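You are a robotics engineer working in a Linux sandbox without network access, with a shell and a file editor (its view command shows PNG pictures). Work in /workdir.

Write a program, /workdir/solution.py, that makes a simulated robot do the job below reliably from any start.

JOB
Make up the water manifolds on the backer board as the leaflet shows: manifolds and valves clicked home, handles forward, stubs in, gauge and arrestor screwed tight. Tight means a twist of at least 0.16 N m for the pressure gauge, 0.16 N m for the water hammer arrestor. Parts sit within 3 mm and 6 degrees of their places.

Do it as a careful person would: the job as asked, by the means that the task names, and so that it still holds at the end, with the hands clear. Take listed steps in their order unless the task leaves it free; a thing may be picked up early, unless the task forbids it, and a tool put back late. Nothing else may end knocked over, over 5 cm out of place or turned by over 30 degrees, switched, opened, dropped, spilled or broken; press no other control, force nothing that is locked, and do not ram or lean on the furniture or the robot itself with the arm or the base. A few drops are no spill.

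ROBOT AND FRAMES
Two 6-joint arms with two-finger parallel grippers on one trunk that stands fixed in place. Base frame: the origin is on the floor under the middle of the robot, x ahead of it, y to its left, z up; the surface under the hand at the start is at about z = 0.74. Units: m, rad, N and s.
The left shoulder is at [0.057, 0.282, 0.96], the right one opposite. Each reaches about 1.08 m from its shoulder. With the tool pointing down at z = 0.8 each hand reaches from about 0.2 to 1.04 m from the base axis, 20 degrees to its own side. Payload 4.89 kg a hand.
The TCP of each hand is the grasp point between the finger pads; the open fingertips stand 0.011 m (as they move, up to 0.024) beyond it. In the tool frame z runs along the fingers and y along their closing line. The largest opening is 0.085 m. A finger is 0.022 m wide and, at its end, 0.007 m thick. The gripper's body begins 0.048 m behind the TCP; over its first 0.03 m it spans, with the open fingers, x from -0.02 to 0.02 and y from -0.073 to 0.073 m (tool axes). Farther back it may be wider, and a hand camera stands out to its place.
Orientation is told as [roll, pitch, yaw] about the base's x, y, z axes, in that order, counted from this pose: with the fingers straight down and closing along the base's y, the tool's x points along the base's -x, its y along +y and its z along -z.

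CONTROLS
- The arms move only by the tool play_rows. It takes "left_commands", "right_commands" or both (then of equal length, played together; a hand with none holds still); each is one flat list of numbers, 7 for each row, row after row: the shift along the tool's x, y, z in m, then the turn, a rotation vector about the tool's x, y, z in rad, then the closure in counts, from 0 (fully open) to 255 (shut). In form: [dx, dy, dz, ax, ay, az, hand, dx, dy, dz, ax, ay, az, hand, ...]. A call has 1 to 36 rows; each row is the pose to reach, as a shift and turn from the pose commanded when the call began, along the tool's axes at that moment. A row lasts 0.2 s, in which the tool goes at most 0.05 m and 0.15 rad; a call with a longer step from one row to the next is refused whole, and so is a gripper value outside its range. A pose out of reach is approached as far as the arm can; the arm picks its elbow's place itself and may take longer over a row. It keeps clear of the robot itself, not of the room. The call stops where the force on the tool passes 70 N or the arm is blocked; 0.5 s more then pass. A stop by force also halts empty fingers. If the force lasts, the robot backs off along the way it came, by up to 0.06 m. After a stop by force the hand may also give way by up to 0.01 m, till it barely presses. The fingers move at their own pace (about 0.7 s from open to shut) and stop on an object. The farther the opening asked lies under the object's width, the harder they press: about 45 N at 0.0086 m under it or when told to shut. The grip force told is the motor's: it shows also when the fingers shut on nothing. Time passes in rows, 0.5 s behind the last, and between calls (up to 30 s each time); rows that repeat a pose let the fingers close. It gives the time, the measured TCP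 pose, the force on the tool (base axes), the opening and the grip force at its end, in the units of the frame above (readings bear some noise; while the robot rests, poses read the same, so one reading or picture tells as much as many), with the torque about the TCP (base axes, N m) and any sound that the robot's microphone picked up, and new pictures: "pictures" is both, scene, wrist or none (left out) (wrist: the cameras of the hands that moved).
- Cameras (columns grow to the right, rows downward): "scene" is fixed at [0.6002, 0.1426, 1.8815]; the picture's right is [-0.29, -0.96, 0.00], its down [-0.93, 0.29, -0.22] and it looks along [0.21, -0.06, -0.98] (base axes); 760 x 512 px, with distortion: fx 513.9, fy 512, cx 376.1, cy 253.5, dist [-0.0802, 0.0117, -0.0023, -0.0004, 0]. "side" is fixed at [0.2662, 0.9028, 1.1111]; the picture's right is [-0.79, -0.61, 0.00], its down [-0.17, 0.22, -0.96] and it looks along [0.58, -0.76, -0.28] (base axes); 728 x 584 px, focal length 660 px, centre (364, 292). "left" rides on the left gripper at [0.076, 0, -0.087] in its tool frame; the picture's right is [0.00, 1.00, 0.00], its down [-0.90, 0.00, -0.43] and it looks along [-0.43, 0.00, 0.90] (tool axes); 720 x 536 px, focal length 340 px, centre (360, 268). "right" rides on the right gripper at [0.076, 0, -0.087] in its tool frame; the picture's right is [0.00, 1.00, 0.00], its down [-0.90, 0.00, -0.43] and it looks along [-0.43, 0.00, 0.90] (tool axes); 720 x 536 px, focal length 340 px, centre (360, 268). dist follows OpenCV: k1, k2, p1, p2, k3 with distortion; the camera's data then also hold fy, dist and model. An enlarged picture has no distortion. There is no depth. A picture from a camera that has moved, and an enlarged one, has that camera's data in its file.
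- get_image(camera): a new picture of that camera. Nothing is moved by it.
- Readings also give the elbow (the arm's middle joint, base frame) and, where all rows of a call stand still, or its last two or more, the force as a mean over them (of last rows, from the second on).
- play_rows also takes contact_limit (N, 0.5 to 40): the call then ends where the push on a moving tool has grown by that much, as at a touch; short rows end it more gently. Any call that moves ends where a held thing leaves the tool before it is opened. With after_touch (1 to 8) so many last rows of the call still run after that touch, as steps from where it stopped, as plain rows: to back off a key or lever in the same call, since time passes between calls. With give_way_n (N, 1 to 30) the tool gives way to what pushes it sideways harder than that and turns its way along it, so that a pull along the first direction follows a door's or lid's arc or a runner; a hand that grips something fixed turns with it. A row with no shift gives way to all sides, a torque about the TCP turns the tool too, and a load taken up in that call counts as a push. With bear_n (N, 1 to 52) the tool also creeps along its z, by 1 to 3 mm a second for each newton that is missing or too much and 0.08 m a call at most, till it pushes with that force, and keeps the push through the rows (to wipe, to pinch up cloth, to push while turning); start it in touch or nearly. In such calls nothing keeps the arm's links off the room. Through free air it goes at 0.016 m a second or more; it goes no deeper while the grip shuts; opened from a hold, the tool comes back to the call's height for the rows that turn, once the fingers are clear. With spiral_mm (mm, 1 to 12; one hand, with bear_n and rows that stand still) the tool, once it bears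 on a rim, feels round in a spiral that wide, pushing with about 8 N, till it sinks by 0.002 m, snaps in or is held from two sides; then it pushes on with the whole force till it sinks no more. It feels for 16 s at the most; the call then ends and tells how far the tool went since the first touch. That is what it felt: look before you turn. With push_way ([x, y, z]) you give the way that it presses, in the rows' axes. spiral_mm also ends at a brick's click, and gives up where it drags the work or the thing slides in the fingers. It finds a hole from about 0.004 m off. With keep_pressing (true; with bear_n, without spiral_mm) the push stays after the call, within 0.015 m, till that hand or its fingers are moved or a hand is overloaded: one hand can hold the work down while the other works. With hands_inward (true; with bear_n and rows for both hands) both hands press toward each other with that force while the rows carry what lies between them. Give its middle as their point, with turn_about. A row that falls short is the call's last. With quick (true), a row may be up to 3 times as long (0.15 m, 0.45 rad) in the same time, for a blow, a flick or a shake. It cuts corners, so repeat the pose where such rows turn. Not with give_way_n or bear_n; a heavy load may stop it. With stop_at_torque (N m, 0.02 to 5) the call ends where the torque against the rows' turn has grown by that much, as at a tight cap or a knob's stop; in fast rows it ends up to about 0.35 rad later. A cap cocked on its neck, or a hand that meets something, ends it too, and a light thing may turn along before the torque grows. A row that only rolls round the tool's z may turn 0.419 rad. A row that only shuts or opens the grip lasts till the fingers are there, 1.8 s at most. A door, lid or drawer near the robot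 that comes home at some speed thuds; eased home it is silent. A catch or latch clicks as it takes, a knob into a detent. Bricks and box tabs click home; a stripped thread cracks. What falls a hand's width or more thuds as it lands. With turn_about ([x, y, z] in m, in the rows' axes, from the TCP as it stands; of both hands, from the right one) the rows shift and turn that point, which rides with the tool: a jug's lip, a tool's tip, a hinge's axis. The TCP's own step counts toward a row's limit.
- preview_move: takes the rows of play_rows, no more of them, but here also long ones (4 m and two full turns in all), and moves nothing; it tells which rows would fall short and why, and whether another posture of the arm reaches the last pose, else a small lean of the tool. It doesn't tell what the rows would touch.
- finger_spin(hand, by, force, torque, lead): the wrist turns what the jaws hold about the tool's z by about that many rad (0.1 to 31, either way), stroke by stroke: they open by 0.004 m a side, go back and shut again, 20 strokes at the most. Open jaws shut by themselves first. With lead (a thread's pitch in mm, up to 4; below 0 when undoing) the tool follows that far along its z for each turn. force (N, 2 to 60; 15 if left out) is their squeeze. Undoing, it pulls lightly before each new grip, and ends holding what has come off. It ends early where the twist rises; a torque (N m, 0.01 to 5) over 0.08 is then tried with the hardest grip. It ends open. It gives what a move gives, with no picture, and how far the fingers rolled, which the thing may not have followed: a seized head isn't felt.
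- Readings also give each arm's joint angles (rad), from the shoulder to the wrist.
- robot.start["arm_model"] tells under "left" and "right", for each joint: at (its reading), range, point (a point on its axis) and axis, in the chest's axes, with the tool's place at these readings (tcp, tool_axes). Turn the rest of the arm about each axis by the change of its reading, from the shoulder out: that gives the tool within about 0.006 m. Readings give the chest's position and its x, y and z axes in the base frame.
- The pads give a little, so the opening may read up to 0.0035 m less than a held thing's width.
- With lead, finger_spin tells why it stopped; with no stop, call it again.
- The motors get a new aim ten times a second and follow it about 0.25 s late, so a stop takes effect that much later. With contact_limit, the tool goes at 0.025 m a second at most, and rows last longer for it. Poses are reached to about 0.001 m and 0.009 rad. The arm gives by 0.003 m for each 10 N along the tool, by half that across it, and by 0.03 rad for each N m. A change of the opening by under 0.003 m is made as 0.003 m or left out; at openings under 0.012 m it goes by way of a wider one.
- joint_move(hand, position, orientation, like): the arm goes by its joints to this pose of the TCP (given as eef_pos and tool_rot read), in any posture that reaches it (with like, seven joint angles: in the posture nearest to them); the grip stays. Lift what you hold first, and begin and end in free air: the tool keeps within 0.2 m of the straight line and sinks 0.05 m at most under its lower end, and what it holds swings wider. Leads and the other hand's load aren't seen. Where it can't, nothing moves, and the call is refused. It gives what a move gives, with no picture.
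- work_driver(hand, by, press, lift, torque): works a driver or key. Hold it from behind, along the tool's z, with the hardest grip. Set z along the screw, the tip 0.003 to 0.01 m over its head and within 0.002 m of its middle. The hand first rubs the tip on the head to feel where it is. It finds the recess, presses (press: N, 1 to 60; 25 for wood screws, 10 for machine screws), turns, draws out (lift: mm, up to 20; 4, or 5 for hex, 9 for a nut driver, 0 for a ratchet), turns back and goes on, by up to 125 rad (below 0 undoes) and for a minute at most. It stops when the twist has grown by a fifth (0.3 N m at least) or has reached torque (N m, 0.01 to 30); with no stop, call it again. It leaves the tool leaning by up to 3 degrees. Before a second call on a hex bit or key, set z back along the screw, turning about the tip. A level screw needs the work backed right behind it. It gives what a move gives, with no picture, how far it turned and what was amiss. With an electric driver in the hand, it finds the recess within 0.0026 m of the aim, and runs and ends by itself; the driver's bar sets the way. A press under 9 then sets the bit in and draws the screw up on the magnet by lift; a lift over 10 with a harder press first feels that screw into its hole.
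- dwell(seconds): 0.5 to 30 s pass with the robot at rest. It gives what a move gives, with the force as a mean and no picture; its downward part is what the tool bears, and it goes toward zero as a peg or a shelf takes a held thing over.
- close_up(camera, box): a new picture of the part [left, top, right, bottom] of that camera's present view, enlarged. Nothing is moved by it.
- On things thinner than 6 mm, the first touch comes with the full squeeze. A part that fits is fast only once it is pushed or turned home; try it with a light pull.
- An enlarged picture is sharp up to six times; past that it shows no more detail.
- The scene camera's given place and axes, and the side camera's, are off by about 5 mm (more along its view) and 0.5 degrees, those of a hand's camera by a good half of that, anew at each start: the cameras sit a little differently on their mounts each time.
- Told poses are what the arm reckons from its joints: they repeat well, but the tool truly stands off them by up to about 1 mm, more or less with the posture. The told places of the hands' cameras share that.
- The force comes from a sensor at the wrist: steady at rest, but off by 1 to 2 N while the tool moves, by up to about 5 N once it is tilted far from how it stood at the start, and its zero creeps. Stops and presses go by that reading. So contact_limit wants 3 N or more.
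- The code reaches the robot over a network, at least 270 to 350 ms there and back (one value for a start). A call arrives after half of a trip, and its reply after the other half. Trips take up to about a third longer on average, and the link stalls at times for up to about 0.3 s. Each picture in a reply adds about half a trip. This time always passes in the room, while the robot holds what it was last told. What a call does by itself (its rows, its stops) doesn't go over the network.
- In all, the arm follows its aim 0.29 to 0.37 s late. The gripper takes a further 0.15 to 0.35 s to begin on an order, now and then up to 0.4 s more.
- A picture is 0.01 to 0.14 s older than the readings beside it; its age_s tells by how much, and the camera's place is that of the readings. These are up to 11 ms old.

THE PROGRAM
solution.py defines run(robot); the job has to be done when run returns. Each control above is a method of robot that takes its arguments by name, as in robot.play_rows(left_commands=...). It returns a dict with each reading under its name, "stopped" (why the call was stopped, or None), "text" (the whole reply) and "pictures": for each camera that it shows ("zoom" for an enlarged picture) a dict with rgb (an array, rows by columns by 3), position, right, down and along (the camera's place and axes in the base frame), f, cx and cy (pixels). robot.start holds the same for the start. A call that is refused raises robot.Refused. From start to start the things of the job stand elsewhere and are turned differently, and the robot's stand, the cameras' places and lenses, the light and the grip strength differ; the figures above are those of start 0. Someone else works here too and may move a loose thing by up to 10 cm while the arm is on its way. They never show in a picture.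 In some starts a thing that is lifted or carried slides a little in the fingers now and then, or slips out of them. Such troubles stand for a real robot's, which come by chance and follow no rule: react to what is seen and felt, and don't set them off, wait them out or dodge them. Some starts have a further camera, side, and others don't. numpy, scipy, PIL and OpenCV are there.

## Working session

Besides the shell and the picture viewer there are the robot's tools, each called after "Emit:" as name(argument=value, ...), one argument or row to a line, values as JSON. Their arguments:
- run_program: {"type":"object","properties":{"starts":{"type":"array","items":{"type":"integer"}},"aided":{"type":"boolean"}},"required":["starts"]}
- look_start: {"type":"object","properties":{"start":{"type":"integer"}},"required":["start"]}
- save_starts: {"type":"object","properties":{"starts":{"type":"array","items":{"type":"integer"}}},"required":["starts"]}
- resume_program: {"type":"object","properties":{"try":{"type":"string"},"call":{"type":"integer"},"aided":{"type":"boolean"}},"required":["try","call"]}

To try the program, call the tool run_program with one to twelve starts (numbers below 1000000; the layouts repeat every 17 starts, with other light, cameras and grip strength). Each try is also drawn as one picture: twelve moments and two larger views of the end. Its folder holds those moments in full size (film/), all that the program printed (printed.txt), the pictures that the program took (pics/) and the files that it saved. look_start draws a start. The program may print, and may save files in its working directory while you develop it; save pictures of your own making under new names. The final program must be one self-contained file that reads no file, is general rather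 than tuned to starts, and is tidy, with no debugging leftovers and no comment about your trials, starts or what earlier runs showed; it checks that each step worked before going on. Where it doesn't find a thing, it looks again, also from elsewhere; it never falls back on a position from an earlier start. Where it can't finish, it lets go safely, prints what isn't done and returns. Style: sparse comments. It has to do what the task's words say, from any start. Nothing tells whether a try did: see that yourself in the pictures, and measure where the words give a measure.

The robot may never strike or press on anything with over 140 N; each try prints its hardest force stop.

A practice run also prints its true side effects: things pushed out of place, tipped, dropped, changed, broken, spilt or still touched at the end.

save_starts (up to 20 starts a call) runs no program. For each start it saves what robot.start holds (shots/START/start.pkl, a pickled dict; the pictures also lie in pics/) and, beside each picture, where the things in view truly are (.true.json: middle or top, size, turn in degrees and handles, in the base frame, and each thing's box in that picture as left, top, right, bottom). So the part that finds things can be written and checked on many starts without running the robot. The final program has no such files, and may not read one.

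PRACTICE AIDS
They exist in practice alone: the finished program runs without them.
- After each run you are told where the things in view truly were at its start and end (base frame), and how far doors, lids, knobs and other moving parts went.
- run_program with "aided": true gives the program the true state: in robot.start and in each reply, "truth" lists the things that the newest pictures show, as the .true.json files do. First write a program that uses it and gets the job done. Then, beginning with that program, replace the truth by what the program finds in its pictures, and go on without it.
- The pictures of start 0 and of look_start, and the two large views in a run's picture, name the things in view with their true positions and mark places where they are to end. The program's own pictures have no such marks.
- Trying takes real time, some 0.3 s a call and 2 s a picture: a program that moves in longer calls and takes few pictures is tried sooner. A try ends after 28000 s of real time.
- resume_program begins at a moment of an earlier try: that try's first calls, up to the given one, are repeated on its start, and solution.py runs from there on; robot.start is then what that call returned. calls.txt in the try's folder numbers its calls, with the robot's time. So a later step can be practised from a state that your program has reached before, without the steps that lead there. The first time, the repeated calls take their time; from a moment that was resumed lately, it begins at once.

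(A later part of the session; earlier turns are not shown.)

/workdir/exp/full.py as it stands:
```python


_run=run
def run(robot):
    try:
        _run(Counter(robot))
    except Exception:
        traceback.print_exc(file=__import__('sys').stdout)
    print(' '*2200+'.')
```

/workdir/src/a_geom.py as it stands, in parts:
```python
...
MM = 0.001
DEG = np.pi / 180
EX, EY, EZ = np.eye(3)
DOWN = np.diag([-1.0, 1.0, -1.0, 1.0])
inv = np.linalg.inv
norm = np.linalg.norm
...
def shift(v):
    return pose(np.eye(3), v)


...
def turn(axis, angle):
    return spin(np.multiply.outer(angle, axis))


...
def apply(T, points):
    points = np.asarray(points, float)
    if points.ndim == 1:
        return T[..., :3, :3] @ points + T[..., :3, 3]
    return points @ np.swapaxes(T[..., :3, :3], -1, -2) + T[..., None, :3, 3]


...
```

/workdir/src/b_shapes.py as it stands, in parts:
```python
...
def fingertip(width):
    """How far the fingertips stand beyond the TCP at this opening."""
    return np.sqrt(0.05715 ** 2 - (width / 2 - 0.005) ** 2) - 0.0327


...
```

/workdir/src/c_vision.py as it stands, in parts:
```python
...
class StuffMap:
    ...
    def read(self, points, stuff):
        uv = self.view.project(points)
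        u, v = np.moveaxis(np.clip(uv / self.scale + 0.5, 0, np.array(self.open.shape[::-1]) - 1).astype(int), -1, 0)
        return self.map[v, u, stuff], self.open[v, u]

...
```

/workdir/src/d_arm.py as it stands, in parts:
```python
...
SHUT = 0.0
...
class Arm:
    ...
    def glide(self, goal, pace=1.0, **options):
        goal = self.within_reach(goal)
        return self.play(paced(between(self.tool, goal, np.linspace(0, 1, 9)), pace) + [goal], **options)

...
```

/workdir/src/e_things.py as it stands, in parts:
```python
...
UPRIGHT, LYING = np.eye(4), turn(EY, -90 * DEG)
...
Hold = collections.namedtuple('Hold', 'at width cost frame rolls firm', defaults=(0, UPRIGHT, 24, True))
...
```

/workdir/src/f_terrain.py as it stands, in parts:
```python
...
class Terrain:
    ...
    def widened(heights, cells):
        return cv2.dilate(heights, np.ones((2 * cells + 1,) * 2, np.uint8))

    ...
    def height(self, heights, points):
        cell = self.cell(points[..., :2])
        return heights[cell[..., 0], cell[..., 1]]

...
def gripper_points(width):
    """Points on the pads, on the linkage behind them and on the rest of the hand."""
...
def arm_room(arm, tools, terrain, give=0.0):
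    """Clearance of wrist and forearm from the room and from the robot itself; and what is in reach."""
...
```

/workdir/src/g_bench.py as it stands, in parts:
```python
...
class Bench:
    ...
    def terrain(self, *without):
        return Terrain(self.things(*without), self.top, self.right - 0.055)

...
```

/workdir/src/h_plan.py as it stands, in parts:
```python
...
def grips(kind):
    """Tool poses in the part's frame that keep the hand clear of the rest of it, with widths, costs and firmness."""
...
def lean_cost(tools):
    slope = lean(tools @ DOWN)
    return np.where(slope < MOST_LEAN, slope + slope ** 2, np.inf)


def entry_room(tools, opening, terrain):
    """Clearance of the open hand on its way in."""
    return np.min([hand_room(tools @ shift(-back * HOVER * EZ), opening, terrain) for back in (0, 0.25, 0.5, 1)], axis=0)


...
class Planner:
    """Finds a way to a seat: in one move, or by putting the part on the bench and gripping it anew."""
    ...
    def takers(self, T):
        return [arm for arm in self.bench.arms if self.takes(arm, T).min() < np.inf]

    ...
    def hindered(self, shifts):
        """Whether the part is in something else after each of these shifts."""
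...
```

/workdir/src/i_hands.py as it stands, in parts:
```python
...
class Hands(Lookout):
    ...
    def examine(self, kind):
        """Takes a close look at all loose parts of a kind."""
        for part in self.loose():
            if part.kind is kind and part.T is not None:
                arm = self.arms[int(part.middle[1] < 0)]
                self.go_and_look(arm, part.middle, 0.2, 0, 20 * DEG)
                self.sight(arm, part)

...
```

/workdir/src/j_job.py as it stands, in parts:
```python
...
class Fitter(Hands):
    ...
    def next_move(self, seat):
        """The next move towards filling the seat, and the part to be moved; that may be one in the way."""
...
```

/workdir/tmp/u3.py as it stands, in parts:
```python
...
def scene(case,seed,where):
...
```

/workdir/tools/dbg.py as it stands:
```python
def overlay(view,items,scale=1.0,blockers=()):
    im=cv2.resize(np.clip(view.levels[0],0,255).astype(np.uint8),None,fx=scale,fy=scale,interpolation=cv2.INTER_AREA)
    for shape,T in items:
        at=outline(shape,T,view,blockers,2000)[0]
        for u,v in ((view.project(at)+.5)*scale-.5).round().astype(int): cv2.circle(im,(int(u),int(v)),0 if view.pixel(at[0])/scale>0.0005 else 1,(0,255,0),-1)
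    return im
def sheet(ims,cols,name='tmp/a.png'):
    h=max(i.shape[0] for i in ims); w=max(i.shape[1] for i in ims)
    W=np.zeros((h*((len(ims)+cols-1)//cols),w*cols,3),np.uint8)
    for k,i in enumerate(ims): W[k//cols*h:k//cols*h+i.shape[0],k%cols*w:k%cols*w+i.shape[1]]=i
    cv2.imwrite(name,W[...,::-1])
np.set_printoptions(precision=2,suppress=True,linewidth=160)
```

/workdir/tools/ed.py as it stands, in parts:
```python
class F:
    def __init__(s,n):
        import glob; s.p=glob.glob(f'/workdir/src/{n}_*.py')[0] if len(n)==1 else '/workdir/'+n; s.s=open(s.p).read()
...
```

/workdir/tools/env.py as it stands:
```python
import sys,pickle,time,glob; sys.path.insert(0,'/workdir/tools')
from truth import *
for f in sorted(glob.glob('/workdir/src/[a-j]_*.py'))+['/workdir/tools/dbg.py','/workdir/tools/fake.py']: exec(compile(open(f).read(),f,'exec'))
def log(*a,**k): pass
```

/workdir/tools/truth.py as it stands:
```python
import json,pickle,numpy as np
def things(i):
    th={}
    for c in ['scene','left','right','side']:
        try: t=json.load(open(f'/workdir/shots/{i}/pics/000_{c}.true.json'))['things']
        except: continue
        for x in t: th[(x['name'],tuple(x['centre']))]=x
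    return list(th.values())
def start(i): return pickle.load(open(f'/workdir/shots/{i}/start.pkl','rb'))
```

```bash
cd /workdir; cat src/j_job*; cat tmp/u3.py; cat tmp/u5.py; cat tools/dry.py; cat tools/ed.py; cat tools/rep.sh
```

```text
# ---------------------------------------------------------------- the job

HOSTING = np.r_[0.3 * DEG, 0.3 * DEG, 2 * DEG, 4 * MM, 4 * MM, 1 * MM]
ENGAGED = {'manifold': 14 * MM, 'screw': 12 * MM, 'valve': 21 * MM, 'stub': 21 * MM}
CLICKING = ('manifold', 'valve')
TIGHT, PITCH = 0.26, 1.8


class Fitter(Hands):
    popped = 0

    def next_move(self, seat):
        """The next move towards filling the seat, and the part to be moved; that may be one in the way."""
        goal = self.board.T @ seat.place
        parts = [part for part in self.loose() if part.kind is seat.kind and part.T is not None]
        planners = [planner for planner in (Planner(self, part, goal) for part in parts) if not planner.covered()]
        moves = []
        for legs, good in ((1, FAIR + LEG), (2, 2 * FAIR + LEG), (3, np.inf)):
            for planner in planners:
                moves += [(move, planner.part) for move in [planner.plan(planner.part.T, legs)] if move]
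            if any(move.cost < good for move, _ in moves):
                return min(moves, key=lambda pair: pair[0].cost)
        for planner in planners:
            move = planner.aside() if planner.finishers else None
            if move:
                return move, planner.part
        for part in [planner.part for planner in planners]:
            others = [other for other in self.loose() if other is not part and other.T is not None]
            others.sort(key=lambda other: norm(other.middle - [part.middle, goal[:3, 3]], axis=1).min())
            for other in others[:3]:
                planner = Planner(self, part, goal, other)
                if any(planner.plan(part.T, legs) for legs in (1, 2, 3)):
                    move = Planner(self, other, goal).aside()
                    if move:
                        return move, other
        return None

    def drift(self, thing, view):
        """How far a thing on the board, or the board itself, is off its reckoned pose in this view."""
        T, sure = thing.kind.relocate(thing.T, [view], HOSTING, self.bodies(thing))
        log('host', thing.name, sure, (apply(T, thing.shape.middle) - thing.middle) * 1e3, rotvec(T @ inv(thing.T)) / DEG, view=view, body=(thing.shape, T))
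        if sure < FOUND:
            raise Lost(self.board)
        return T @ inv(thing.T)

    def locate_seat(self, seat, view):
        """The seat's pose, from how the thing that it is on appears in this view."""
        board = self.drift(seat.host.part if seat.host else self.board, view) @ self.board.T
        if seat.kind.sort != 'stub':
            self.move_board(board)
        goal = self.board.T @ seat.place
        goal[:2, 3] = (board @ seat.place)[:2, 3]
        return goal

    def proud(self, arm, goal):
        """How high the held part still is over its seat."""
        return arm.tool[2, 3] - self.aimed(arm, goal, 0)[2, 3]

    def enter(self, arm, seat):
        """Lines the held part up by sight and lets it in as far as it goes with a light push."""
        sort, depth = seat.kind.sort, ENGAGED[seat.kind.sort]
        rim = depth - (2.5 if sort == 'screw' else 6) * MM
        for _ in range(3):
            for height in (16 * MM, 7 * MM):
                view = self.look_in_hand(arm, [(self.board.T @ seat.place)[:3, 3] - 0.05 * EZ])
                goal = self.locate_seat(seat, view)
                self.aim(arm, goal, depth + height)
            idle = arm.force
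            log('over', (arm.tool - self.aimed(arm, goal, 0))[:3, 3] * 1e3)
            arm.creep(-(self.proud(arm, goal) + 4 * MM) * EZ)
            arm.bear(8 if sort == 'screw' else 14)
            log('entered', (arm.tool - self.aimed(arm, goal, 0))[:3, 3] * 1e3, arm.force - idle)
            if rim < self.proud(arm, goal) < depth + 5 * MM:
                arm.unload(idle)
                arm.bear(10, 3, spiral_mm=4)
                log('spiral', (arm.tool - self.aimed(arm, goal, 0))[:3, 3] * 1e3, arm.force - idle)
            if self.proud(arm, goal) < rim:
                return goal, idle
            arm.unload(idle)
            arm.glide(self.aimed(arm, goal, LIFT), 0.4)
        raise Setback(f'the {seat.kind.name} does not go in')

    def comes_off(self, arm):
        """Tries the held part with a light pull, and lifts it clear if it follows."""
        if arm.creep(12 * MM * EZ, 6):
            arm.glide(shift(-1.5 * MM * EZ) @ arm.tool)
            return False
        arm.glide(shift(LIFT * EZ) @ arm.tool, 0.3)
        return True

    def screw_down(self, arm, goal):
        """Turns the held part until it is tight. One that binds too early is taken off again."""
        wanted, rolled = self.proud(arm, goal) / (PITCH * MM) * 2 * np.pi, 0
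        for _ in range(2):
            stopped = arm.call(self.robot.finger_spin, hand=arm.name, by=16, force=25, torque=TIGHT, lead=PITCH)
            rolled += arm.reply['fingers rolled']
            if stopped:
                break
        log('screwed', wanted, rolled, stopped, arm.heard)
        if stopped and rolled < wanted - 2.5 * np.pi:
            arm.call(self.robot.finger_spin, hand=arm.name, by=-rolled - 4, force=40, lead=-PITCH)
            arm.grip(SHUT)
            if self.comes_off(arm):
                raise Setback(f'the {arm.held.name} bound on its thread')
        return 'twist' in str(stopped)

    def click_in(self, arm, goal, idle):
        """Pushes the held part home as hard as the grip allows. A valve that meets no catch is upside down."""
        if arm.held.kind.sort == 'valve' and 'snap' not in arm.heard and self.proud(arm, goal) < 3.3 * MM:
            arm.bear(24)
            arm.unload(idle)
            if 'snap' not in arm.heard and self.comes_off(arm):
                arm.in_hand = arm.in_hand @ DOWN
                raise Setback(f'the {arm.held.name} was upside down')
        for force in (24, 31):
            if 'snap' not in arm.heard:
                arm.bear(force)
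                log('bear', force, (arm.tool - self.aimed(arm, goal, 0))[:3, 3] * 1e3, arm.force - idle)
        arm.unload(idle)
        return 'snap' in arm.heard

    def press_home(self, arm, part):
        """Presses with the fingertips on a part, or on what stands on it; tells whether it clicked."""
        point = part.middle
        if part.kind.sort == 'manifold':
            point = apply(part.T, (LENGTH[part.kind.stuff] / 2 - 5) * MM * EX)
        stack = [other for other in self.parts if other.place is not None and norm((other.middle - point)[:2]) < 0.01]
        top = max(stack + [part], key=lambda other: other.middle[2])
        point[2], opening = apply(top.T, top.shape.corners)[:, 2].max(), 13 * MM * (top.kind.sort == 'valve')
        heading, tilt = (a.ravel() for a in np.meshgrid(np.arange(24) * 15 * DEG, np.arange(-30, 31, 10) * DEG))
        tips = np.outer(np.sign(tilt), -8.5 * MM * EX) + fingertip(opening) * EZ
        tools = shift(point + 10 * MM * EZ) @ turn(EZ, heading) @ turn(EY, tilt) @ DOWN @ shift(-tips)
        cost = strain(arm, tools, opening, self.terrain(top)) + abs(tilt)
        if cost.min() == np.inf:
            return False
        self.travel(arm, shift(15 * MM * EZ) @ tools[cost.argmin()], opening)
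        arm.play([arm.tool] * 2)
        idle, arm.heard = arm.force, ''
        arm.creep(-30 * MM * EZ)
        for _ in range(11):
            if 'snap' not in arm.heard and arm.force[2] - idle[2] < 48:
                arm.play(shift(np.outer([1, 2, 3, 3], -0.9 * MM * EZ)) @ arm.tool)
                log('press', (arm.tool - tools[cost.argmin()])[:3, 3] * 1e3, arm.force - idle)
        arm.unload(idle)
        self.withdraw(arm)
        return 'snap' in arm.heard

    def inspect(self, arm, part):
        """How a mounted part sits: its pose, and its distance and turn from its place."""
        views = []
        for again in (False, True):
            if again:
                self.go_and_look(arm, part.middle, 0.2, 45 * DEG, 45 * DEG)
                view = self.hand_view(arm, apply(self.board.T, self.board.shape.corners))
                self.move_board(self.drift(self.board, view) @ self.board.T)
            views.append(self.hand_view(arm, apply(part.T, part.shape.corners), 0.025))
            T, sure = part.kind.relocate(part.T, views, ANYHOW, self.bodies(part), again)
            T = part.kind.nearest(T, part.T)
            off, turned = norm(apply(T, part.shape.middle) - part.middle), gap(T, part.T)[1]
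            log('SEATED', part.name, sure, (apply(T, part.shape.middle) - part.middle) * 1e3, rotvec(T @ inv(part.T)) / DEG, view=views[-1], body=(part.shape, T))
            if sure > LIKELY and off < 3.5 * MM and turned < 4 * DEG:
                break
        return T, (off if sure > FOUND else np.inf), turned

    def set_handle(self, arm, part, T):
        """Turns a seated valve, seen at T, until its handle faces forward."""
        tools, widths, costs, firm = grips(part.kind)
        terrain = self.terrain(part)
        costs = costs[firm] + sum(strain(arm, U @ tools[firm], widths[firm], terrain) for U in (T, part.T))
        if costs.min() < np.inf:
            hold = T @ tools[firm][costs.argmin()]
            self.travel(arm, hold @ shift(-HOVER * EZ), roomy(hold, 26 * MM, terrain))
            self.reach_in(arm, part, hold)
            opening = arm.opening
            arm.grip(SHUT)
            arm.glide(about(T[:3, 3], turn(EZ, rotvec(part.T @ inv(T))[2])) @ arm.tool, 0.1)
            arm.grip(opening)
            self.withdraw(arm)

    def confirm(self, arm, seat):
        """Checks a mounted part and sets right what can be. One that is loose is to be mounted anew."""
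        part, sort = seat.part, seat.kind.sort
        T, off, turned = self.inspect(arm, part)
        if sort in CLICKING and off < 10 * MM and (not seat.fast or self.popped > 0):
            clicked = self.press_home(arm, part)
            self.popped -= clicked and seat.fast
            seat.fast |= clicked
            T, off, turned = self.inspect(arm, part)
        for _ in range(3):
            if seat.fast and sort == 'valve' and off < 5 * MM and abs(rotvec(T @ inv(part.T))[2]) > 3 * DEG:
                self.set_handle(arm, part, T)
                T, off, turned = self.inspect(arm, part)
        seat.done = seat.fast and off < 5 * MM and turned < 6 * DEG
        if not seat.done and (sort == 'stub' or not seat.fast):
            seat.part = part.place = None
            raise Lost(part, 'does not sit right')
        if not seat.done:
            raise Stuck(f'the {part.name} is fast but does not sit right')

    def mount(self, arm, seat, target):
        part, sort, width = arm.held, seat.kind.sort, arm.width
        self.travel(arm, shift(LIFT * EZ) @ target @ inv(arm.in_hand))
        arm.heard = ''
        goal, idle = self.enter(arm, seat)
        if sort in CLICKING:
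            seat.fast = self.click_in(arm, goal, idle)
        else:
            arm.unload(idle)
            seat.fast = sort == 'stub' or self.screw_down(arm, goal)
        self.release(arm, width)
        seat.part, part.place = part, inv(self.board.T) @ goal
        self.move_board(self.board.T)
        self.confirm(arm, seat)

    def work_free(self, seat):
        """Pushes a part for this seat that cannot be taken where it lies."""
        for part in self.loose():
            if part.kind is seat.kind and part.T is not None:
                stroke = Planner(self, part, self.board.T @ seat.place).push()
                if stroke:
                    self.nudge(part, *stroke)
                    return self.examine(seat.kind)
        raise Stuck(f'no {seat.kind.name} is found that the hands can take')

    def advance(self, seat):
        """One step towards having the seat filled and checked."""
        if seat.part:
            arm = self.arms[int(seat.part.middle[1] < 0)]
            self.go_and_look(arm, seat.part.middle, 0.2, 0, 15 * DEG)
            return self.confirm(arm, seat)
        choice = self.next_move(seat)
        if choice is None:
            self.examine(seat.kind)
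            choice = self.next_move(seat)
        if choice is None:
            return self.work_free(seat)
        move, part = choice
        log('move', part.name, move.arm.name, move.cost, lean(move.tool @ DOWN) / DEG, part.middle * 1e3, 'final' if move.final else move.target[:3, 3] * 1e3)
        try:
            if not self.take(part, move):
                return
            if move.final:
                self.mount(move.arm, seat, move.target)
            else:
                self.stand(move.arm, move.target)
        except Setback:
            self.failures.append(move)
            raise

    def empty_hands(self):
        for arm in self.arms:
            if arm.held:
                try:
                    self.stand(arm, Planner(self, arm.held, arm.tool @ arm.in_hand).put_down(arm), seen=False)
                except Blocked:
                    self.back_out(arm)
                    raise

    def doubt(self, sorts, near=None):
        """Has mounted parts checked again."""
        for seat in self.seats:
            if seat.part and seat.kind.sort in sorts:
                seat.done &= near is not None and norm((seat.part.middle - near)[:2]) > 0.1

    def next_seat(self):
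        pops = sum(arm.pops for arm in self.arms)
        if pops:
            self.popped += pops
            self.doubt(CLICKING)
            for arm in self.arms:
                arm.pops = 0
        return next((seat for seat in self.seats
                     if not seat.done and seat.patience > 0 and (seat.host is None or seat.host.part)), None)

    def work(self):
        lost, unsure = set(), True
        while seat := self.next_seat():
            seat.patience -= 1
            try:
                if unsure:
                    self.empty_hands()
                    self.survey(lost)
                    lost, unsure = set(), False
                self.advance(seat)
            except (Setback, ValueError, IndexError) as setback:
                log('SETBACK', setback)
                unsure, seat.patience = True, seat.patience - 10 * isinstance(setback, Stuck)
                if isinstance(setback, Lost):
                    lost.add(setback.thing)
                    self.doubt(('valve', 'stub'), setback.place)

    def finish(self):
        for _ in range(5):
            try:
                self.empty_hands()
                for arm in self.arms:
                    self.park(arm)
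                break
            except Setback as setback:
                print(f'While clearing the hands: {setback}.')


def run(robot):
    fitter = Fitter(robot)
    try:
        fitter.work()
    finally:
        fitter.finish()
        undone = [seat.kind.name for seat in fitter.seats if not seat.done]
        print('Not done: ' + ', '.join(undone) if undone else 'Done.')
# u3 seed case count [board|any]: fallen parts, dry recovery
exec(open('tools/dry.py').read()); exec(open('tools/settle.py').read())
np.set_printoptions(precision=2,suppress=True,linewidth=200)
def log(*a,**k):
    global out
    if a[0]=='move': out+=f" {a[1].split()[-1][:3]}{a[2][0].upper()}{a[3]:.1f}"+('!' if isinstance(a[-1],str) else '')
    if a[0]=='SETBACK': out+=f' <<{str(a[1])[:40]}>>'
    if a[0]=='drag': out+=' DRAG'
def scene(case,seed,where):
    rng=np.random.default_rng([seed,ord(case)])
    s=int(rng.integers(17)); b=dry(s); b.tints={'left':1}
    k={'m':int(rng.integers(2)),'a':2,'g':3,'v':int(rng.integers(4,10)),'s':int(rng.integers(10,16))}[case]
    for seat,part in zip(b.seats[:k],b.parts): seat.part=part; part.place=seat.place; seat.done=True
    b.move_board(b.board.T); part=b.parts[k]
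    if case=='m' and k==1: pass
    goal=(b.board.T@b.seats[k].place)@np.r_[part.shape.middle,1]
    while True:
        u=rng.uniform(.5,1) if where=='board' else rng.uniform()**1.5
        at=part.middle*(1-u)+goal[:3]*u+rng.normal(size=3)*.03
        T=settle(b,part,at,rng); m=apply(T,part.shape.middle)
        if m[0]>b.front+.01: break
    part.left_at(T); part.seen_at(T)
    b.seats=b.seats[:k+1]; return b,part,s,k
if __name__=='__main__':
  for case in sys.argv[2]:
    for seed in range(int(sys.argv[1]),int(sys.argv[1])+int(sys.argv[3])):
        b,part,s,k=scene(case,seed,sys.argv[4])
        out=f'{case} {seed} lay {s} seat {k} on board {apply(inv(b.board.T),part.middle)*1e3} up {part.T[2,:3]}'; t=time.time(); b.work()
        print('OK  ' if b.seats[k].done else 'FAIL',f'{time.time()-t:.0f}s',out[:230],flush=True)
import sys; a=sys.argv[1:]; __name__='x'
exec(open('tmp/u3.py').read())
for c in a:
    case,seed,where=c[0],int(c[1:-1]),{'a':'any','b':'board'}[c[-1]]
    b,part,s,k=scene(case,seed,where); out=f'{c} '; t=time.time(); b.work()
    print('OK  ' if b.seats[k].done else 'FAIL',f'{time.time()-t:.0f}s',out[:230],apply(inv(b.board.T),part.middle)*1e3,flush=True)
exec(open('/workdir/tools/env.py').read())
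class Dry(Fitter):
    """perfect senses"""
    verbose=False
    def survey(s,lost=()):
        for a in s.arms: s.park(a)
        if 'left' not in s.tints:
            for arm in s.arms:
                for heading, tilt in np.array([(0, 20), (70, -10), (0, -20), (-70, 10), (-140, -15)]) * DEG:
                    s.go_and_look(arm, s.board.middle + 0.05 * arm.side * EY, 0.3, heading, tilt)
                s.tints[arm.name]=1
    def sight(s,arm,part): part.seen_at(part.T)
    def look_in_hand(s,arm,also=()):
        n=s.rng.normal(size=6)*[.005,.03,.005,.001,.0002,.001]*s.noise
        if not getattr(arm,'looked',False): arm.in_hand=shift(n[3:])@spin(n[:3])@arm.in_hand; arm.looked=True
    def locate_seat(s,seat,view): return s.board.T@seat.place
    def take(s,part,move):
        s.robot.block=move.width; move.arm.looked=False; r=Fitter.take(s,part,move); return r
    def enter(s,arm,seat):
        goal=s.board.T@seat.place; s.look_in_hand(arm)
        for h in (16,7): s.aim(arm,goal,ENGAGED[seat.kind.sort]+h*MM)
        arm.glide(s.aimed(arm,goal,0)); return goal,arm.force
    def click_in(s,*a): return True
    def screw_down(s,*a): return True
    def inspect(s,arm,part): return part.T,0,0
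def creep(s,offset,limit=4): s.glide(shift(offset+6*MM*EZ)@s.tool)
Arm.creep=creep
_pr=Replay.play_rows
def pr(s,**kw):
    out=_pr(s,**kw)
    for h in('left','right'):
        if h+'_commands' in kw: out[h+'_width']=s.state[h+'_width']=max(out[h+'_width'],getattr(s,'block',0))
    out['stopped']=None; return out
Replay.play_rows=pr
def dry(s,noise=1,seed=0):
    b=lay(s,Dry,False); b.rng=np.random.default_rng(seed); b.noise=noise
    for t in things(s):
        if t['name']=='cold manifold' and b.parts[0].T is None: b.parts[0].T=shift([*t['centre'][:2],.74])@turn(EZ,t['yaw']*DEG)@b.parts[0].kind.rests[0]
    return b
def dry(s,noise=1,seed=0):
    b=lay(s,Dry,False); b.rng=np.random.default_rng(seed); b.noise=noise
    for t in things(s):
        if t['name']=='cold manifold' and b.parts[0].T is None: b.parts[0].T=shift([*t['centre'][:2],.74])@turn(EZ,t['yaw']*DEG)@b.parts[0].kind.rests[0]
        if t['name']=='pipe stub' and all(p.T is None or norm(p.middle-t['centre'])>.02 for p in b.parts):
            next(p for p in b.parts if p.T is None and p.kind.sort=='stub').T=shift(t['centre'])
    return b
class F:
    def __init__(s,n):
        import glob; s.p=glob.glob(f'/workdir/src/{n}_*.py')[0] if len(n)==1 else '/workdir/'+n; s.s=open(s.p).read()
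    def __call__(s,a,b):
        assert s.s.count(a)>=1,('missing',a); assert s.s.count(a)==1,('many',a); s.s=s.s.replace(a,b); open(s.p,'w').write(s.s); return s
    def cut(s,a,b,new):
        i=s.s.index(a); j=s.s.index(b,i+1) if b else len(s.s); s.s=s.s[:i]+new+s.s[j:]; open(s.p,'w').write(s.s); return s
#!/bin/sh
# rep.sh run : only the notable lines
for d in /workdir/runs/$1_*; do echo "== $d"; python - $d <<'P'
import sys,re
n=0
for l in open(sys.argv[1]+'/printed.txt'):
    l=l.rstrip(); w=l.split()
    if not w: continue
    if re.match(r'\d+ move',l): n+=1; last=l; continue
    if re.match(r'\d+ (host|over|grip|entered|stand|bear|spot|calibrate|in hand|sight|SEATED)',l):
        m=re.match(r'\d+ (host|in hand|sight|SEATED) [a-z ]+ ([\d.]+) \[([^\]]*)\] ?\[?([^\[\]]*)',l)
        if not m: continue
        d=max(abs(float(x)) for x in m[3].split()); a=max(abs(float(x)) for x in m[4].split())
        if float(m[2])>.7 and d<(6 if m[1]=='sight' else 3) and a<(3 if m[1]=='SEATED' else 6): continue
    if 'heard: snap' in l and 'stopped' not in l or 'finger_spin' in l: continue
    print(l[:190])
print(n,'moves')
P
done
```

```bash
cd /workdir; cp -r src keep/src_0210; cat > tmp/e1.py <<'E'
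exec(open('tools/ed.py').read())
F('h')("""            shifts = np.outer(np.arange(1, 9) * 10 * MM, way)
            ends = part.middle + shifts
            free = np.cumprod(~self.hindered(shifts) & (ends[:, 0] > bench.front + 0.05) & (ends[:, 0] < 1.0))
            gains = (terrain.height(terrain.wide, skin) - terrain.height(terrain.wide, skin + shifts[:, None])).mean(1)
            strokes += [(gains[k] + 0.1 * norm(shifts[k]), shifts[k]) for k in (1, 3, 7) if free[k]]
""","""            shifts = np.outer(np.arange(1, 25) * 10 * MM, way)
            ends = part.middle + shifts
            free = np.cumprod(~self.hindered(shifts) & (ends[:, 0] > bench.front + 0.05) & (ends[:, 0] < 1.0))
            gains = (terrain.height(terrain.wide, skin) - terrain.height(terrain.wide, skin + shifts[:, None])).mean(1)
            outlook = (free * (gains - 0.25 * norm(shifts, axis=1))).max()
            strokes += [(outlook + 0.2 * gains[k] + 0.1 * norm(shifts[k]), shifts[k]) for k in (1, 3, 7)
                        if free[k] and all(norm(ends[k] - place) > 18 * MM for place in part.pushed_from)]
""")
F('e')("""        self.T = self.place = self.columns = None
        self.handled = None
""","""        self.T = self.place = self.columns = self.handled = None
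        self.pushed_from = []
""")
F('i')("""        arm.glide(shift(path) @ arm.tool, contact_limit=5)
""","""        part.pushed_from.append(part.middle)
        arm.glide(shift(path) @ arm.tool, contact_limit=5)
""")
F('j')("""            except Setback as setback:
                print(f'While""","""            except (Setback, ValueError, IndexError) as setback:
                print(f'While""")
E
python tmp/e1.py; cat tools/env.py; export OMP_NUM_THREADS=1; (timeout 560 python tmp/u5.py s13a s23a v17b > tmp/o1.txt 2>&1 &  timeout 560 python tmp/u5.py a21a v26b > tmp/o2.txt 2>&1; wait); cat tmp/o1.txt tmp/o2.txt
```

```text
import sys,pickle,time,glob; sys.path.insert(0,'/workdir/tools')
from truth import *
for f in sorted(glob.glob('/workdir/src/[a-j]_*.py'))+['/workdir/tools/dbg.py','/workdir/tools/fake.py']: exec(compile(open(f).read(),f,'exec'))
def log(*a,**k): pass
FAIL 56s s13a  DRAG <<no cold stub is found that the hands can>> <<no cold stub is found that the hands can>> <<no cold stub is found that the hands can>> <<no cold stub is found that the hands can>> [-88.2    5.33  25.94]
FAIL 41s s23a  DRAG <<no cold stub is found that the hands can>> <<no cold stub is found that the hands can>> <<no cold stub is found that the hands can>> <<no cold stub is found that the hands can>> [  7.66 -14.5   25.95]
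FAIL 28s v17b  <<no hot valve is found that the hands can>> <<no hot valve is found that the hands can>> <<no hot valve is found that the hands can>> <<no hot valve is found that the hands can>> [-92.18   5.46  32.48]
OK   78s a21a  DRAG DRAG DRAG DRAG DRAG arrL6.6 arrL4.8 arrL0.0! [ 15.   -50.   103.15]
FAIL 29s v26b  <<no cold valve is found that the hands ca>> <<no cold valve is found that the hands ca>> <<no cold valve is found that the hands ca>> <<no cold valve is found that the hands ca>> [-12.4   -9.27  32.48]
```

```bash
cd /workdir; export OMP_NUM_THREADS=1; cat tmp/u4.py; timeout 500 python tmp/u4.py s13a s23a v17b v26b
```

```text
import sys; a=sys.argv[1:]; __name__='x'
exec(open('tmp/u3.py').read())
def draw(b,part,label):
    H,low,cell=heightmap(b,b.things(part),part.middle,.15); G,_,_=heightmap(b,[part],part.middle,.15)
    im=cv2.applyColorMap(np.clip((H-b.top)*1400+20,0,255).astype(np.uint8),cv2.COLORMAP_BONE); im[G>H+.001]=(0,0,255); im[(G>b.top)&(G<=H+.001)]//=np.uint8(2)
    im=np.ascontiguousarray(im[::-1,::-1]); cv2.putText(im,label,(3,14),0,.45,(0,255,255)); return im[...,::-1]
ims=[]
for c in a:
    case,seed,where=c[0],int(c[1:-1]),{'a':'any','b':'board'}[c[-1]]
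    b,part,s,k=scene(case,seed,where); pl=Planner(b,part,b.board.T@b.seats[k].place)
    n=[int((pl.takes(arm,part.T)<np.inf).sum()) for arm in b.arms]
    ims.append(draw(b,part,f'{c} {n} {part.middle[:2]} f{b.front:.2f}'))
sheet(ims,5,'tmp/m.png')
```

View /workdir/tmp/m.png

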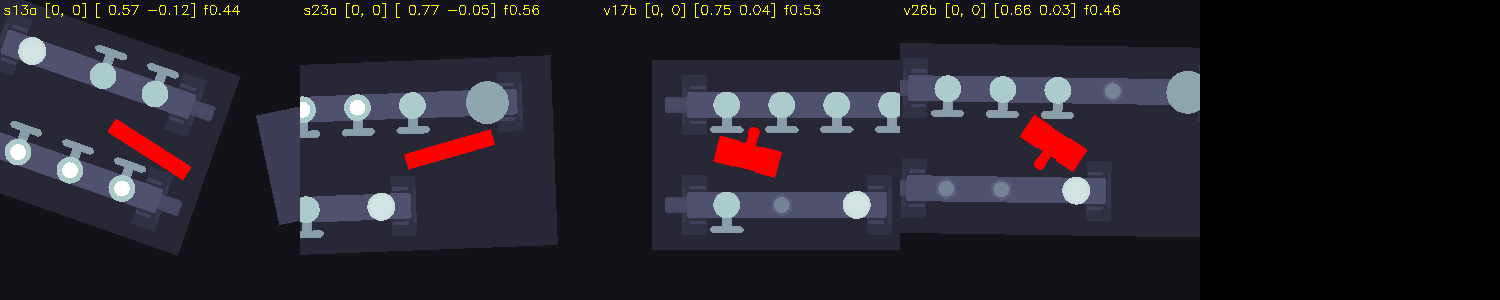

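```bash
cd /workdir; cat > tmp/e1.py <<'E'
exec(open('tools/ed.py').read())
F('h')("""        heading, tilt = (a.ravel() for a in np.meshgrid(np.arange(24) * 15 * DEG, np.arange(-45, 46, 15) * DEG))
        postures = (shift(np.outer(8.5 * MM * abs(np.sin(tilt)), EZ)) @ turn(EZ, heading) @ turn(EY, tilt) @ DOWN
                    @ shift(-fingertip(SHUT) * EZ))
""","""        heading, tilt, cant = (a.ravel() * DEG for a in np.meshgrid(range(0, 360, 15), range(-45, 46, 15), (0, -20, 20)))
        postures = (shift(np.outer(8.5 * MM * (abs(np.sin(tilt)) + abs(np.sin(cant))), EZ)) @ turn(EZ, heading)
                    @ turn(EY, tilt) @ turn(EX, cant) @ DOWN @ shift(-fingertip(SHUT) * EZ))
""")
E
python tmp/e1.py; export OMP_NUM_THREADS=1; (timeout 560 python tmp/u5.py s13a s23a  > tmp/o1.txt 2>&1 &  timeout 560 python tmp/u5.py v17b v26b > tmp/o2.txt 2>&1; wait); cat tmp/o1.txt tmp/o2.txt
```

```text
FAIL 80s s13a  DRAG DRAG <<no cold stub is found that the hands can>> <<no cold stub is found that the hands can>> <<no cold stub is found that the hands can>> <<no cold stub is found that the hands can>> [-68.73   0.75  25.94]
FAIL 73s s23a  DRAG DRAG <<no cold stub is found that the hands can>> <<no cold stub is found that the hands can>> <<no cold stub is found that the hands can>> <<no cold stub is found that the hands can>> [-12.34 -14.09  25.95]
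FAIL 40s v17b  <<no hot valve is found that the hands can>> <<no hot valve is found that the hands can>> <<no hot valve is found that the hands can>> <<no hot valve is found that the hands can>> [-92.18   5.46  32.48]
FAIL 37s v26b  <<no cold valve is found that the hands ca>> <<no cold valve is found that the hands ca>> <<no cold valve is found that the hands ca>> <<no cold valve is found that the hands ca>> [-12.4   -9.27  32.48]
```

```bash
cd /workdir; cat > tmp/e1.py <<'E'
exec(open('tools/ed.py').read())
F('h')("""            strokes += [(outlook + 0.2 * gains[k] + 0.1 * norm(shifts[k]), shifts[k]) for k in (1, 3, 7)
                        if free[k] and all(norm(ends[k] - place) > 18 * MM for place in part.pushed_from)]
""","""            for k in (0, 1, 3, 7):
                if free[k] and all(norm(ends[k] - place) > 15 * MM for place in part.pushed_from):
                    taken = bool(self.takers(shift(shifts[k]) @ part.T))
                    strokes.append((taken + outlook + 0.2 * gains[k] + 0.1 * norm(shifts[k]), shifts[k]))
""")
F('h')("np.array([0, -6, 6, -14, 14]) * MM","np.array([0, -6, 6, -14, 14, -26, 26]) * MM")
E
python tmp/e1.py; export OMP_NUM_THREADS=1; (timeout 560 python tmp/u5.py s13a s23a a21a > tmp/o1.txt 2>&1 &  timeout 560 python tmp/u5.py v17b v26b > tmp/o2.txt 2>&1; wait); cat tmp/o1.txt tmp/o2.txt
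```

```text
FAIL 116s s13a  DRAG DRAG <<no cold stub is found that the hands can>> <<no cold stub is found that the hands can>> <<no cold stub is found that the hands can>> <<no cold stub is found that the hands can>> [-78.2    5.63  25.94]
FAIL 136s s23a  DRAG DRAG DRAG DRAG DRAG DRAG DRAG DRAG <<no cold stub is found that the hands can>> <<no cold stub is found that the hands can>> <<no cold stub is found that the hands can>> [-5.68 -2.15 25.95]
OK   52s a21a  DRAG DRAG DRAG DRAG arrL6.6 arrL4.8 arrL0.0! [ 15.   -50.   103.15]
FAIL 70s v17b  DRAG <<no hot valve is found that the hands can>> <<no hot valve is found that the hands can>> <<no hot valve is found that the hands can>> <<no hot valve is found that the hands can>> [-83.51   0.48  32.48]
FAIL 59s v26b  <<no cold valve is found that the hands ca>> <<no cold valve is found that the hands ca>> <<no cold valve is found that the hands ca>> <<no cold valve is found that the hands ca>> [-12.4   -9.27  32.48]
```

```bash
cd /workdir; cat > tmp/e1.py <<'E'
exec(open('tools/ed.py').read())
F('f')("def __init__(self, things, top, wall):","def __init__(self, things, top, wall, cramped=False):")
F('f')("""        self.coarse, self.ample = self.widened(self.fine, 4) + 5 * MM, self.widened(self.fine, 9) + 16 * MM
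""","""        self.coarse = self.widened(self.fine, 1) if cramped else self.widened(self.fine, 4) + 5 * MM
        self.ample = self.widened(self.fine, 9) + 16 * MM
""")
F('g')("self.top, self.right - 0.055)","self.top, self.right - 0.055, self.cramped)")
F('g')("self.bad_spots, self.failures = [], []","self.bad_spots, self.failures, self.cramped = [], [], False")
F('j')("""        choice = self.next_move(seat)
        if choice is None:
            self.examine(seat.kind)
            choice""","""        self.cramped = False
        choice = self.next_move(seat)
        if choice is None:
            self.examine(seat.kind)
            self.cramped = True
            choice""")
E
python tmp/e1.py; export OMP_NUM_THREADS=1; (timeout 560 python tmp/u5.py s13a s23a a21a > tmp/o1.txt 2>&1 &  timeout 560 python tmp/u5.py v17b v26b > tmp/o2.txt 2>&1; wait); cat tmp/o1.txt tmp/o2.txt
```

```text
FAIL 92s s13a  DRAG DRAG DRAG <<no cold stub is found that the hands can>> <<no cold stub is found that the hands can>> <<no cold stub is found that the hands can>> [-58.63   8.83  25.94]
FAIL 133s s23a  DRAG DRAG DRAG DRAG DRAG DRAG DRAG DRAG DRAG DRAG <<no cold stub is found that the hands can>> <<no cold stub is found that the hands can>> <<no cold stub is found that the hands can>> [-35.67  -1.53  25.95]
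OK   24s a21a  DRAG arrL8.6 arrL4.8 arrL0.0! [ 15.   -50.   103.15]
OK   26s v17b  DRAG DRAG DRAG valR7.0 valR0.1! [-60.  -57.5  93. ]
OK   46s v26b  DRAG DRAG DRAG DRAG DRAG DRAG DRAG DRAG valR14.9 valR6.7 valR0.2! [50.  42.5 93. ]
```

```bash
cd /workdir; cat > tmp/u6.py <<'E'
import sys; a=sys.argv[1:]; __name__='x'
exec(open('tmp/u3.py').read())
for c in a:
    case,seed,where=c[0],int(c[1:-1]),{'a':'any','b':'board'}[c[-1]]
    b,part,s,k=scene(case,seed,where); b.cramped=True
    pl=Planner(b,part,b.board.T@b.seats[k].place); tools,w,costs,firm=grips(part.kind); tools=part.T@tools
    ok=lean_cost(tools)<np.inf; tools=tools[ok]
    pads,body=gripper_points(23); t=pl.terrain
    r1=t.room(t.fine,apply(tools,pads)); r2=t.room(t.coarse,apply(tools,body)); r3=entry_room(tools,.023,t)
    print(c,apply(inv(b.board.T),part.middle)*1e3,len(tools),(r1>.0005).sum(),(r2>.0005).sum(),(np.minimum(r1,r2)>.0005).sum(),np.minimum(r1,r2).max(),(r3>.0005).sum())
    for arm in b.arms:
        room,reach=arm_room(arm,tools,t); g=r3>.0005
        print(arm.name,(reach&g).sum(),((room>0)&reach&g).sum(), room[g&reach].max() if (g&reach).any() else None)
    for n in np.argsort(-np.minimum(r1,r2))[:5]: print(r1[n],r2[n],r3[n],(inv(b.board.T)@tools[n])[:3,2:].T)
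E
OMP_NUM_THREADS=1 python tmp/u6.py s13a s23a
```

```text
s13a [-128.18    4.09   25.94] 1648 8 139 0 -0.0006407495409751496 0
left 0 0 None
right 0 0 None
-0.0006407495409751496 0.01704486217009904 -0.0006407495409751496 [[ 0.31  0.18 -0.93]
 [-0.18  0.01  0.05]]
-0.0006407495409751496 0.01567825864375383 -0.0006407495409751496 [[ 0.31  0.18 -0.93]
 [-0.18  0.01  0.05]]
-0.0025525173125942047 0.024368713145461296 -0.0025525173125942047 [[ 0.54  0.1  -0.84]
 [-0.18  0.01  0.05]]
-0.0025525173125942047 0.02299433687559882 -0.0025525173125942047 [[ 0.54  0.1  -0.84]
 [-0.18  0.01  0.05]]
-0.003545761632976485 0.01517888872598605 -0.003545761632976485 [[ 0.31  0.18 -0.93]
 [-0.17  0.01  0.05]]
s23a [85.34  4.6  25.95] 1648 8 37 0 -0.004803027757809941 0
left 0 0 None
right 0 0 None
-0.004803027757809941 0.013287379759317264 -0.004803027757809941 [[-0.37  0.41 -0.84]
 [ 0.09 -0.    0.05]]
-0.004803027757809941 0.0032570620434381192 -0.004803027757809941 [[-0.37  0.41 -0.84]
 [ 0.09 -0.    0.05]]
-0.00647597175702308 0.0015841180442248692 -0.00647597175702308 [[-0.37  0.41 -0.84]
 [ 0.09 -0.    0.04]]
-0.006475971757023191 0.011614435760104014 -0.006475971757023191 [[-0.37  0.41 -0.84]
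 [ 0.09 -0.    0.04]]
-0.008405427118228448 0.005382128128854746 -0.008405427118228448 [[-0.17  0.69 -0.71]
 [ 0.09 -0.01  0.04]]
```

```bash
cd /workdir; cat > tmp/e1.py <<'E'
exec(open('tools/ed.py').read())
F('e')("""        holds = [Hold((0, 0, 28), 16), Hold((0, 0, -28), 16, 0, DOWN), Hold((0, 0, 0), 16, 1, firm=False),
                 Hold((0, 0, 41), 16, 2, firm=False), Hold((0, 0, -41), 16, 2, DOWN, firm=False)]
""","""        holds = [Hold((0, 0, z * end[2, 2]), 16, cost, end, rolls, z == 28) for end in (UPRIGHT, DOWN)
                 for z, cost, rolls in ((28, 0, 24), (42, 2, 24), (35, 2, 2), (21, 1, 2), (14, 1, 2), (7, 1, 2), (0, 1, 2))]
""")
E
python tmp/e1.py; export OMP_NUM_THREADS=1; python tmp/u6.py s13a s23a | grep -v '^ \|^-'; (timeout 500 python tmp/u5.py s13a  > tmp/o1.txt 2>&1 &  timeout 500 python tmp/u5.py s23a > tmp/o2.txt 2>&1; wait); cat tmp/o1.txt tmp/o2.txt
```

```text
s13a [-128.18    4.09   25.94] 1784 18 174 0 -0.0006408499011977264 0
left 0 0 None
right 0 0 None
s23a [85.34  4.6  25.95] 1784 18 20 0 -0.0130649901571388 0
left 0 0 None
right 0 0 None
FAIL 106s s13a  DRAG DRAG DRAG <<no cold stub is found that the hands can>> <<no cold stub is found that the hands can>> <<no cold stub is found that the hands can>> [-58.63   8.83  25.94]
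FAIL 176s s23a  DRAG DRAG DRAG DRAG DRAG DRAG DRAG DRAG DRAG DRAG <<no cold stub is found that the hands can>> <<no cold stub is found that the hands can>> <<no cold stub is found that the hands can>> [-35.67  -1.53  25.95]
```

```bash
cd /workdir; export OMP_NUM_THREADS=1; cat tmp/t15.py; (timeout 560 python tmp/t15.py 3 0 > tmp/o1.txt 2>&1 &  timeout 560 python tmp/t15.py 9 4 > tmp/o2.txt 2>&1; wait); cat tmp/o1.txt tmp/o2.txt
```

```text
exec(open('tools/dry.py').read())
def log(*a,**k):
    global out
    if a[0]=='move': out+=f" {a[1].split()[-1][:3]}{a[2][0].upper()}{a[3]:.1f}"+('!' if isinstance(a[-1],str) else '')
    if a[0]=='SETBACK': out+=f' <<{a[1]}>>'
for s in map(int,sys.argv[1:]):
    out=''; t=time.time(); b=dry(s); b.work(); b.finish()
    print(s,f'{time.time()-t:.0f}s',f'{b.robot.t:.0f}',sum(not x.done for x in b.seats),out[:600],flush=True)
3 69s 758 0  manR2.5! manR12.0 manR6.7 manR0.2! arrL10.1 arrL4.8 arrL0.0! gauL2.5 gauR0.0! valL5.7 valL0.1! valL5.8 valL0.1! valL5.8 valL0.1! valL6.5 valL0.7! valL5.8 valL0.1! valL8.4 valL0.1! stuR0.7! stuL2.9! stuR0.0! stuR0.0! stuR0.0! stuR0.0!
0 69s 742 0  manR6.0 manR0.7! manR7.6 manR0.5! arrL8.4 arrL5.9 arrL1.1! gauL0.0! valL5.8 valL0.2! valL6.0 valL0.2! valL6.2 valL0.3! valL9.3 valL0.2! valL7.2 valL1.5! valL10.3 valL6.7 valL1.0! stuR0.0! stuR0.0! stuR0.0! stuR1.0! stuR1.0! stuR0.7!
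9 66s 714 0  manL0.3! manR7.4 manR0.1! arrL5.3 arrL0.0! gauL0.0! valL6.0 valL0.2! valL5.9 valL0.2! valL6.2 valL0.3! valL8.9 valL6.0 valL0.3! valL6.1 valL0.2! valL6.2 valL0.2! stuR0.0! stuR0.0! stuR0.0! stuR0.1! stuR0.0! stuR0.0!
4 69s 752 0  manR0.7! manR8.1 manR0.7! arrL8.2 <<the water hammer arrestor sits badly in the hand>> arrL6.1 arrL0.0! gauR0.1! valL5.8 valL0.1! valL5.9 valL0.1! valL5.9 valL0.1! valL9.4 valL6.5 valL0.8! valL5.8 valL0.1! valL8.8 valL6.0 valL0.2! stuR0.9! stuR0.0! stuR0.0! stuR0.0! stuR0.0! stuR0.0!
```

```bash
cd /workdir; ./mk exp/full.py; cp -r src keep/src_0230
```

```text
(no output)
```

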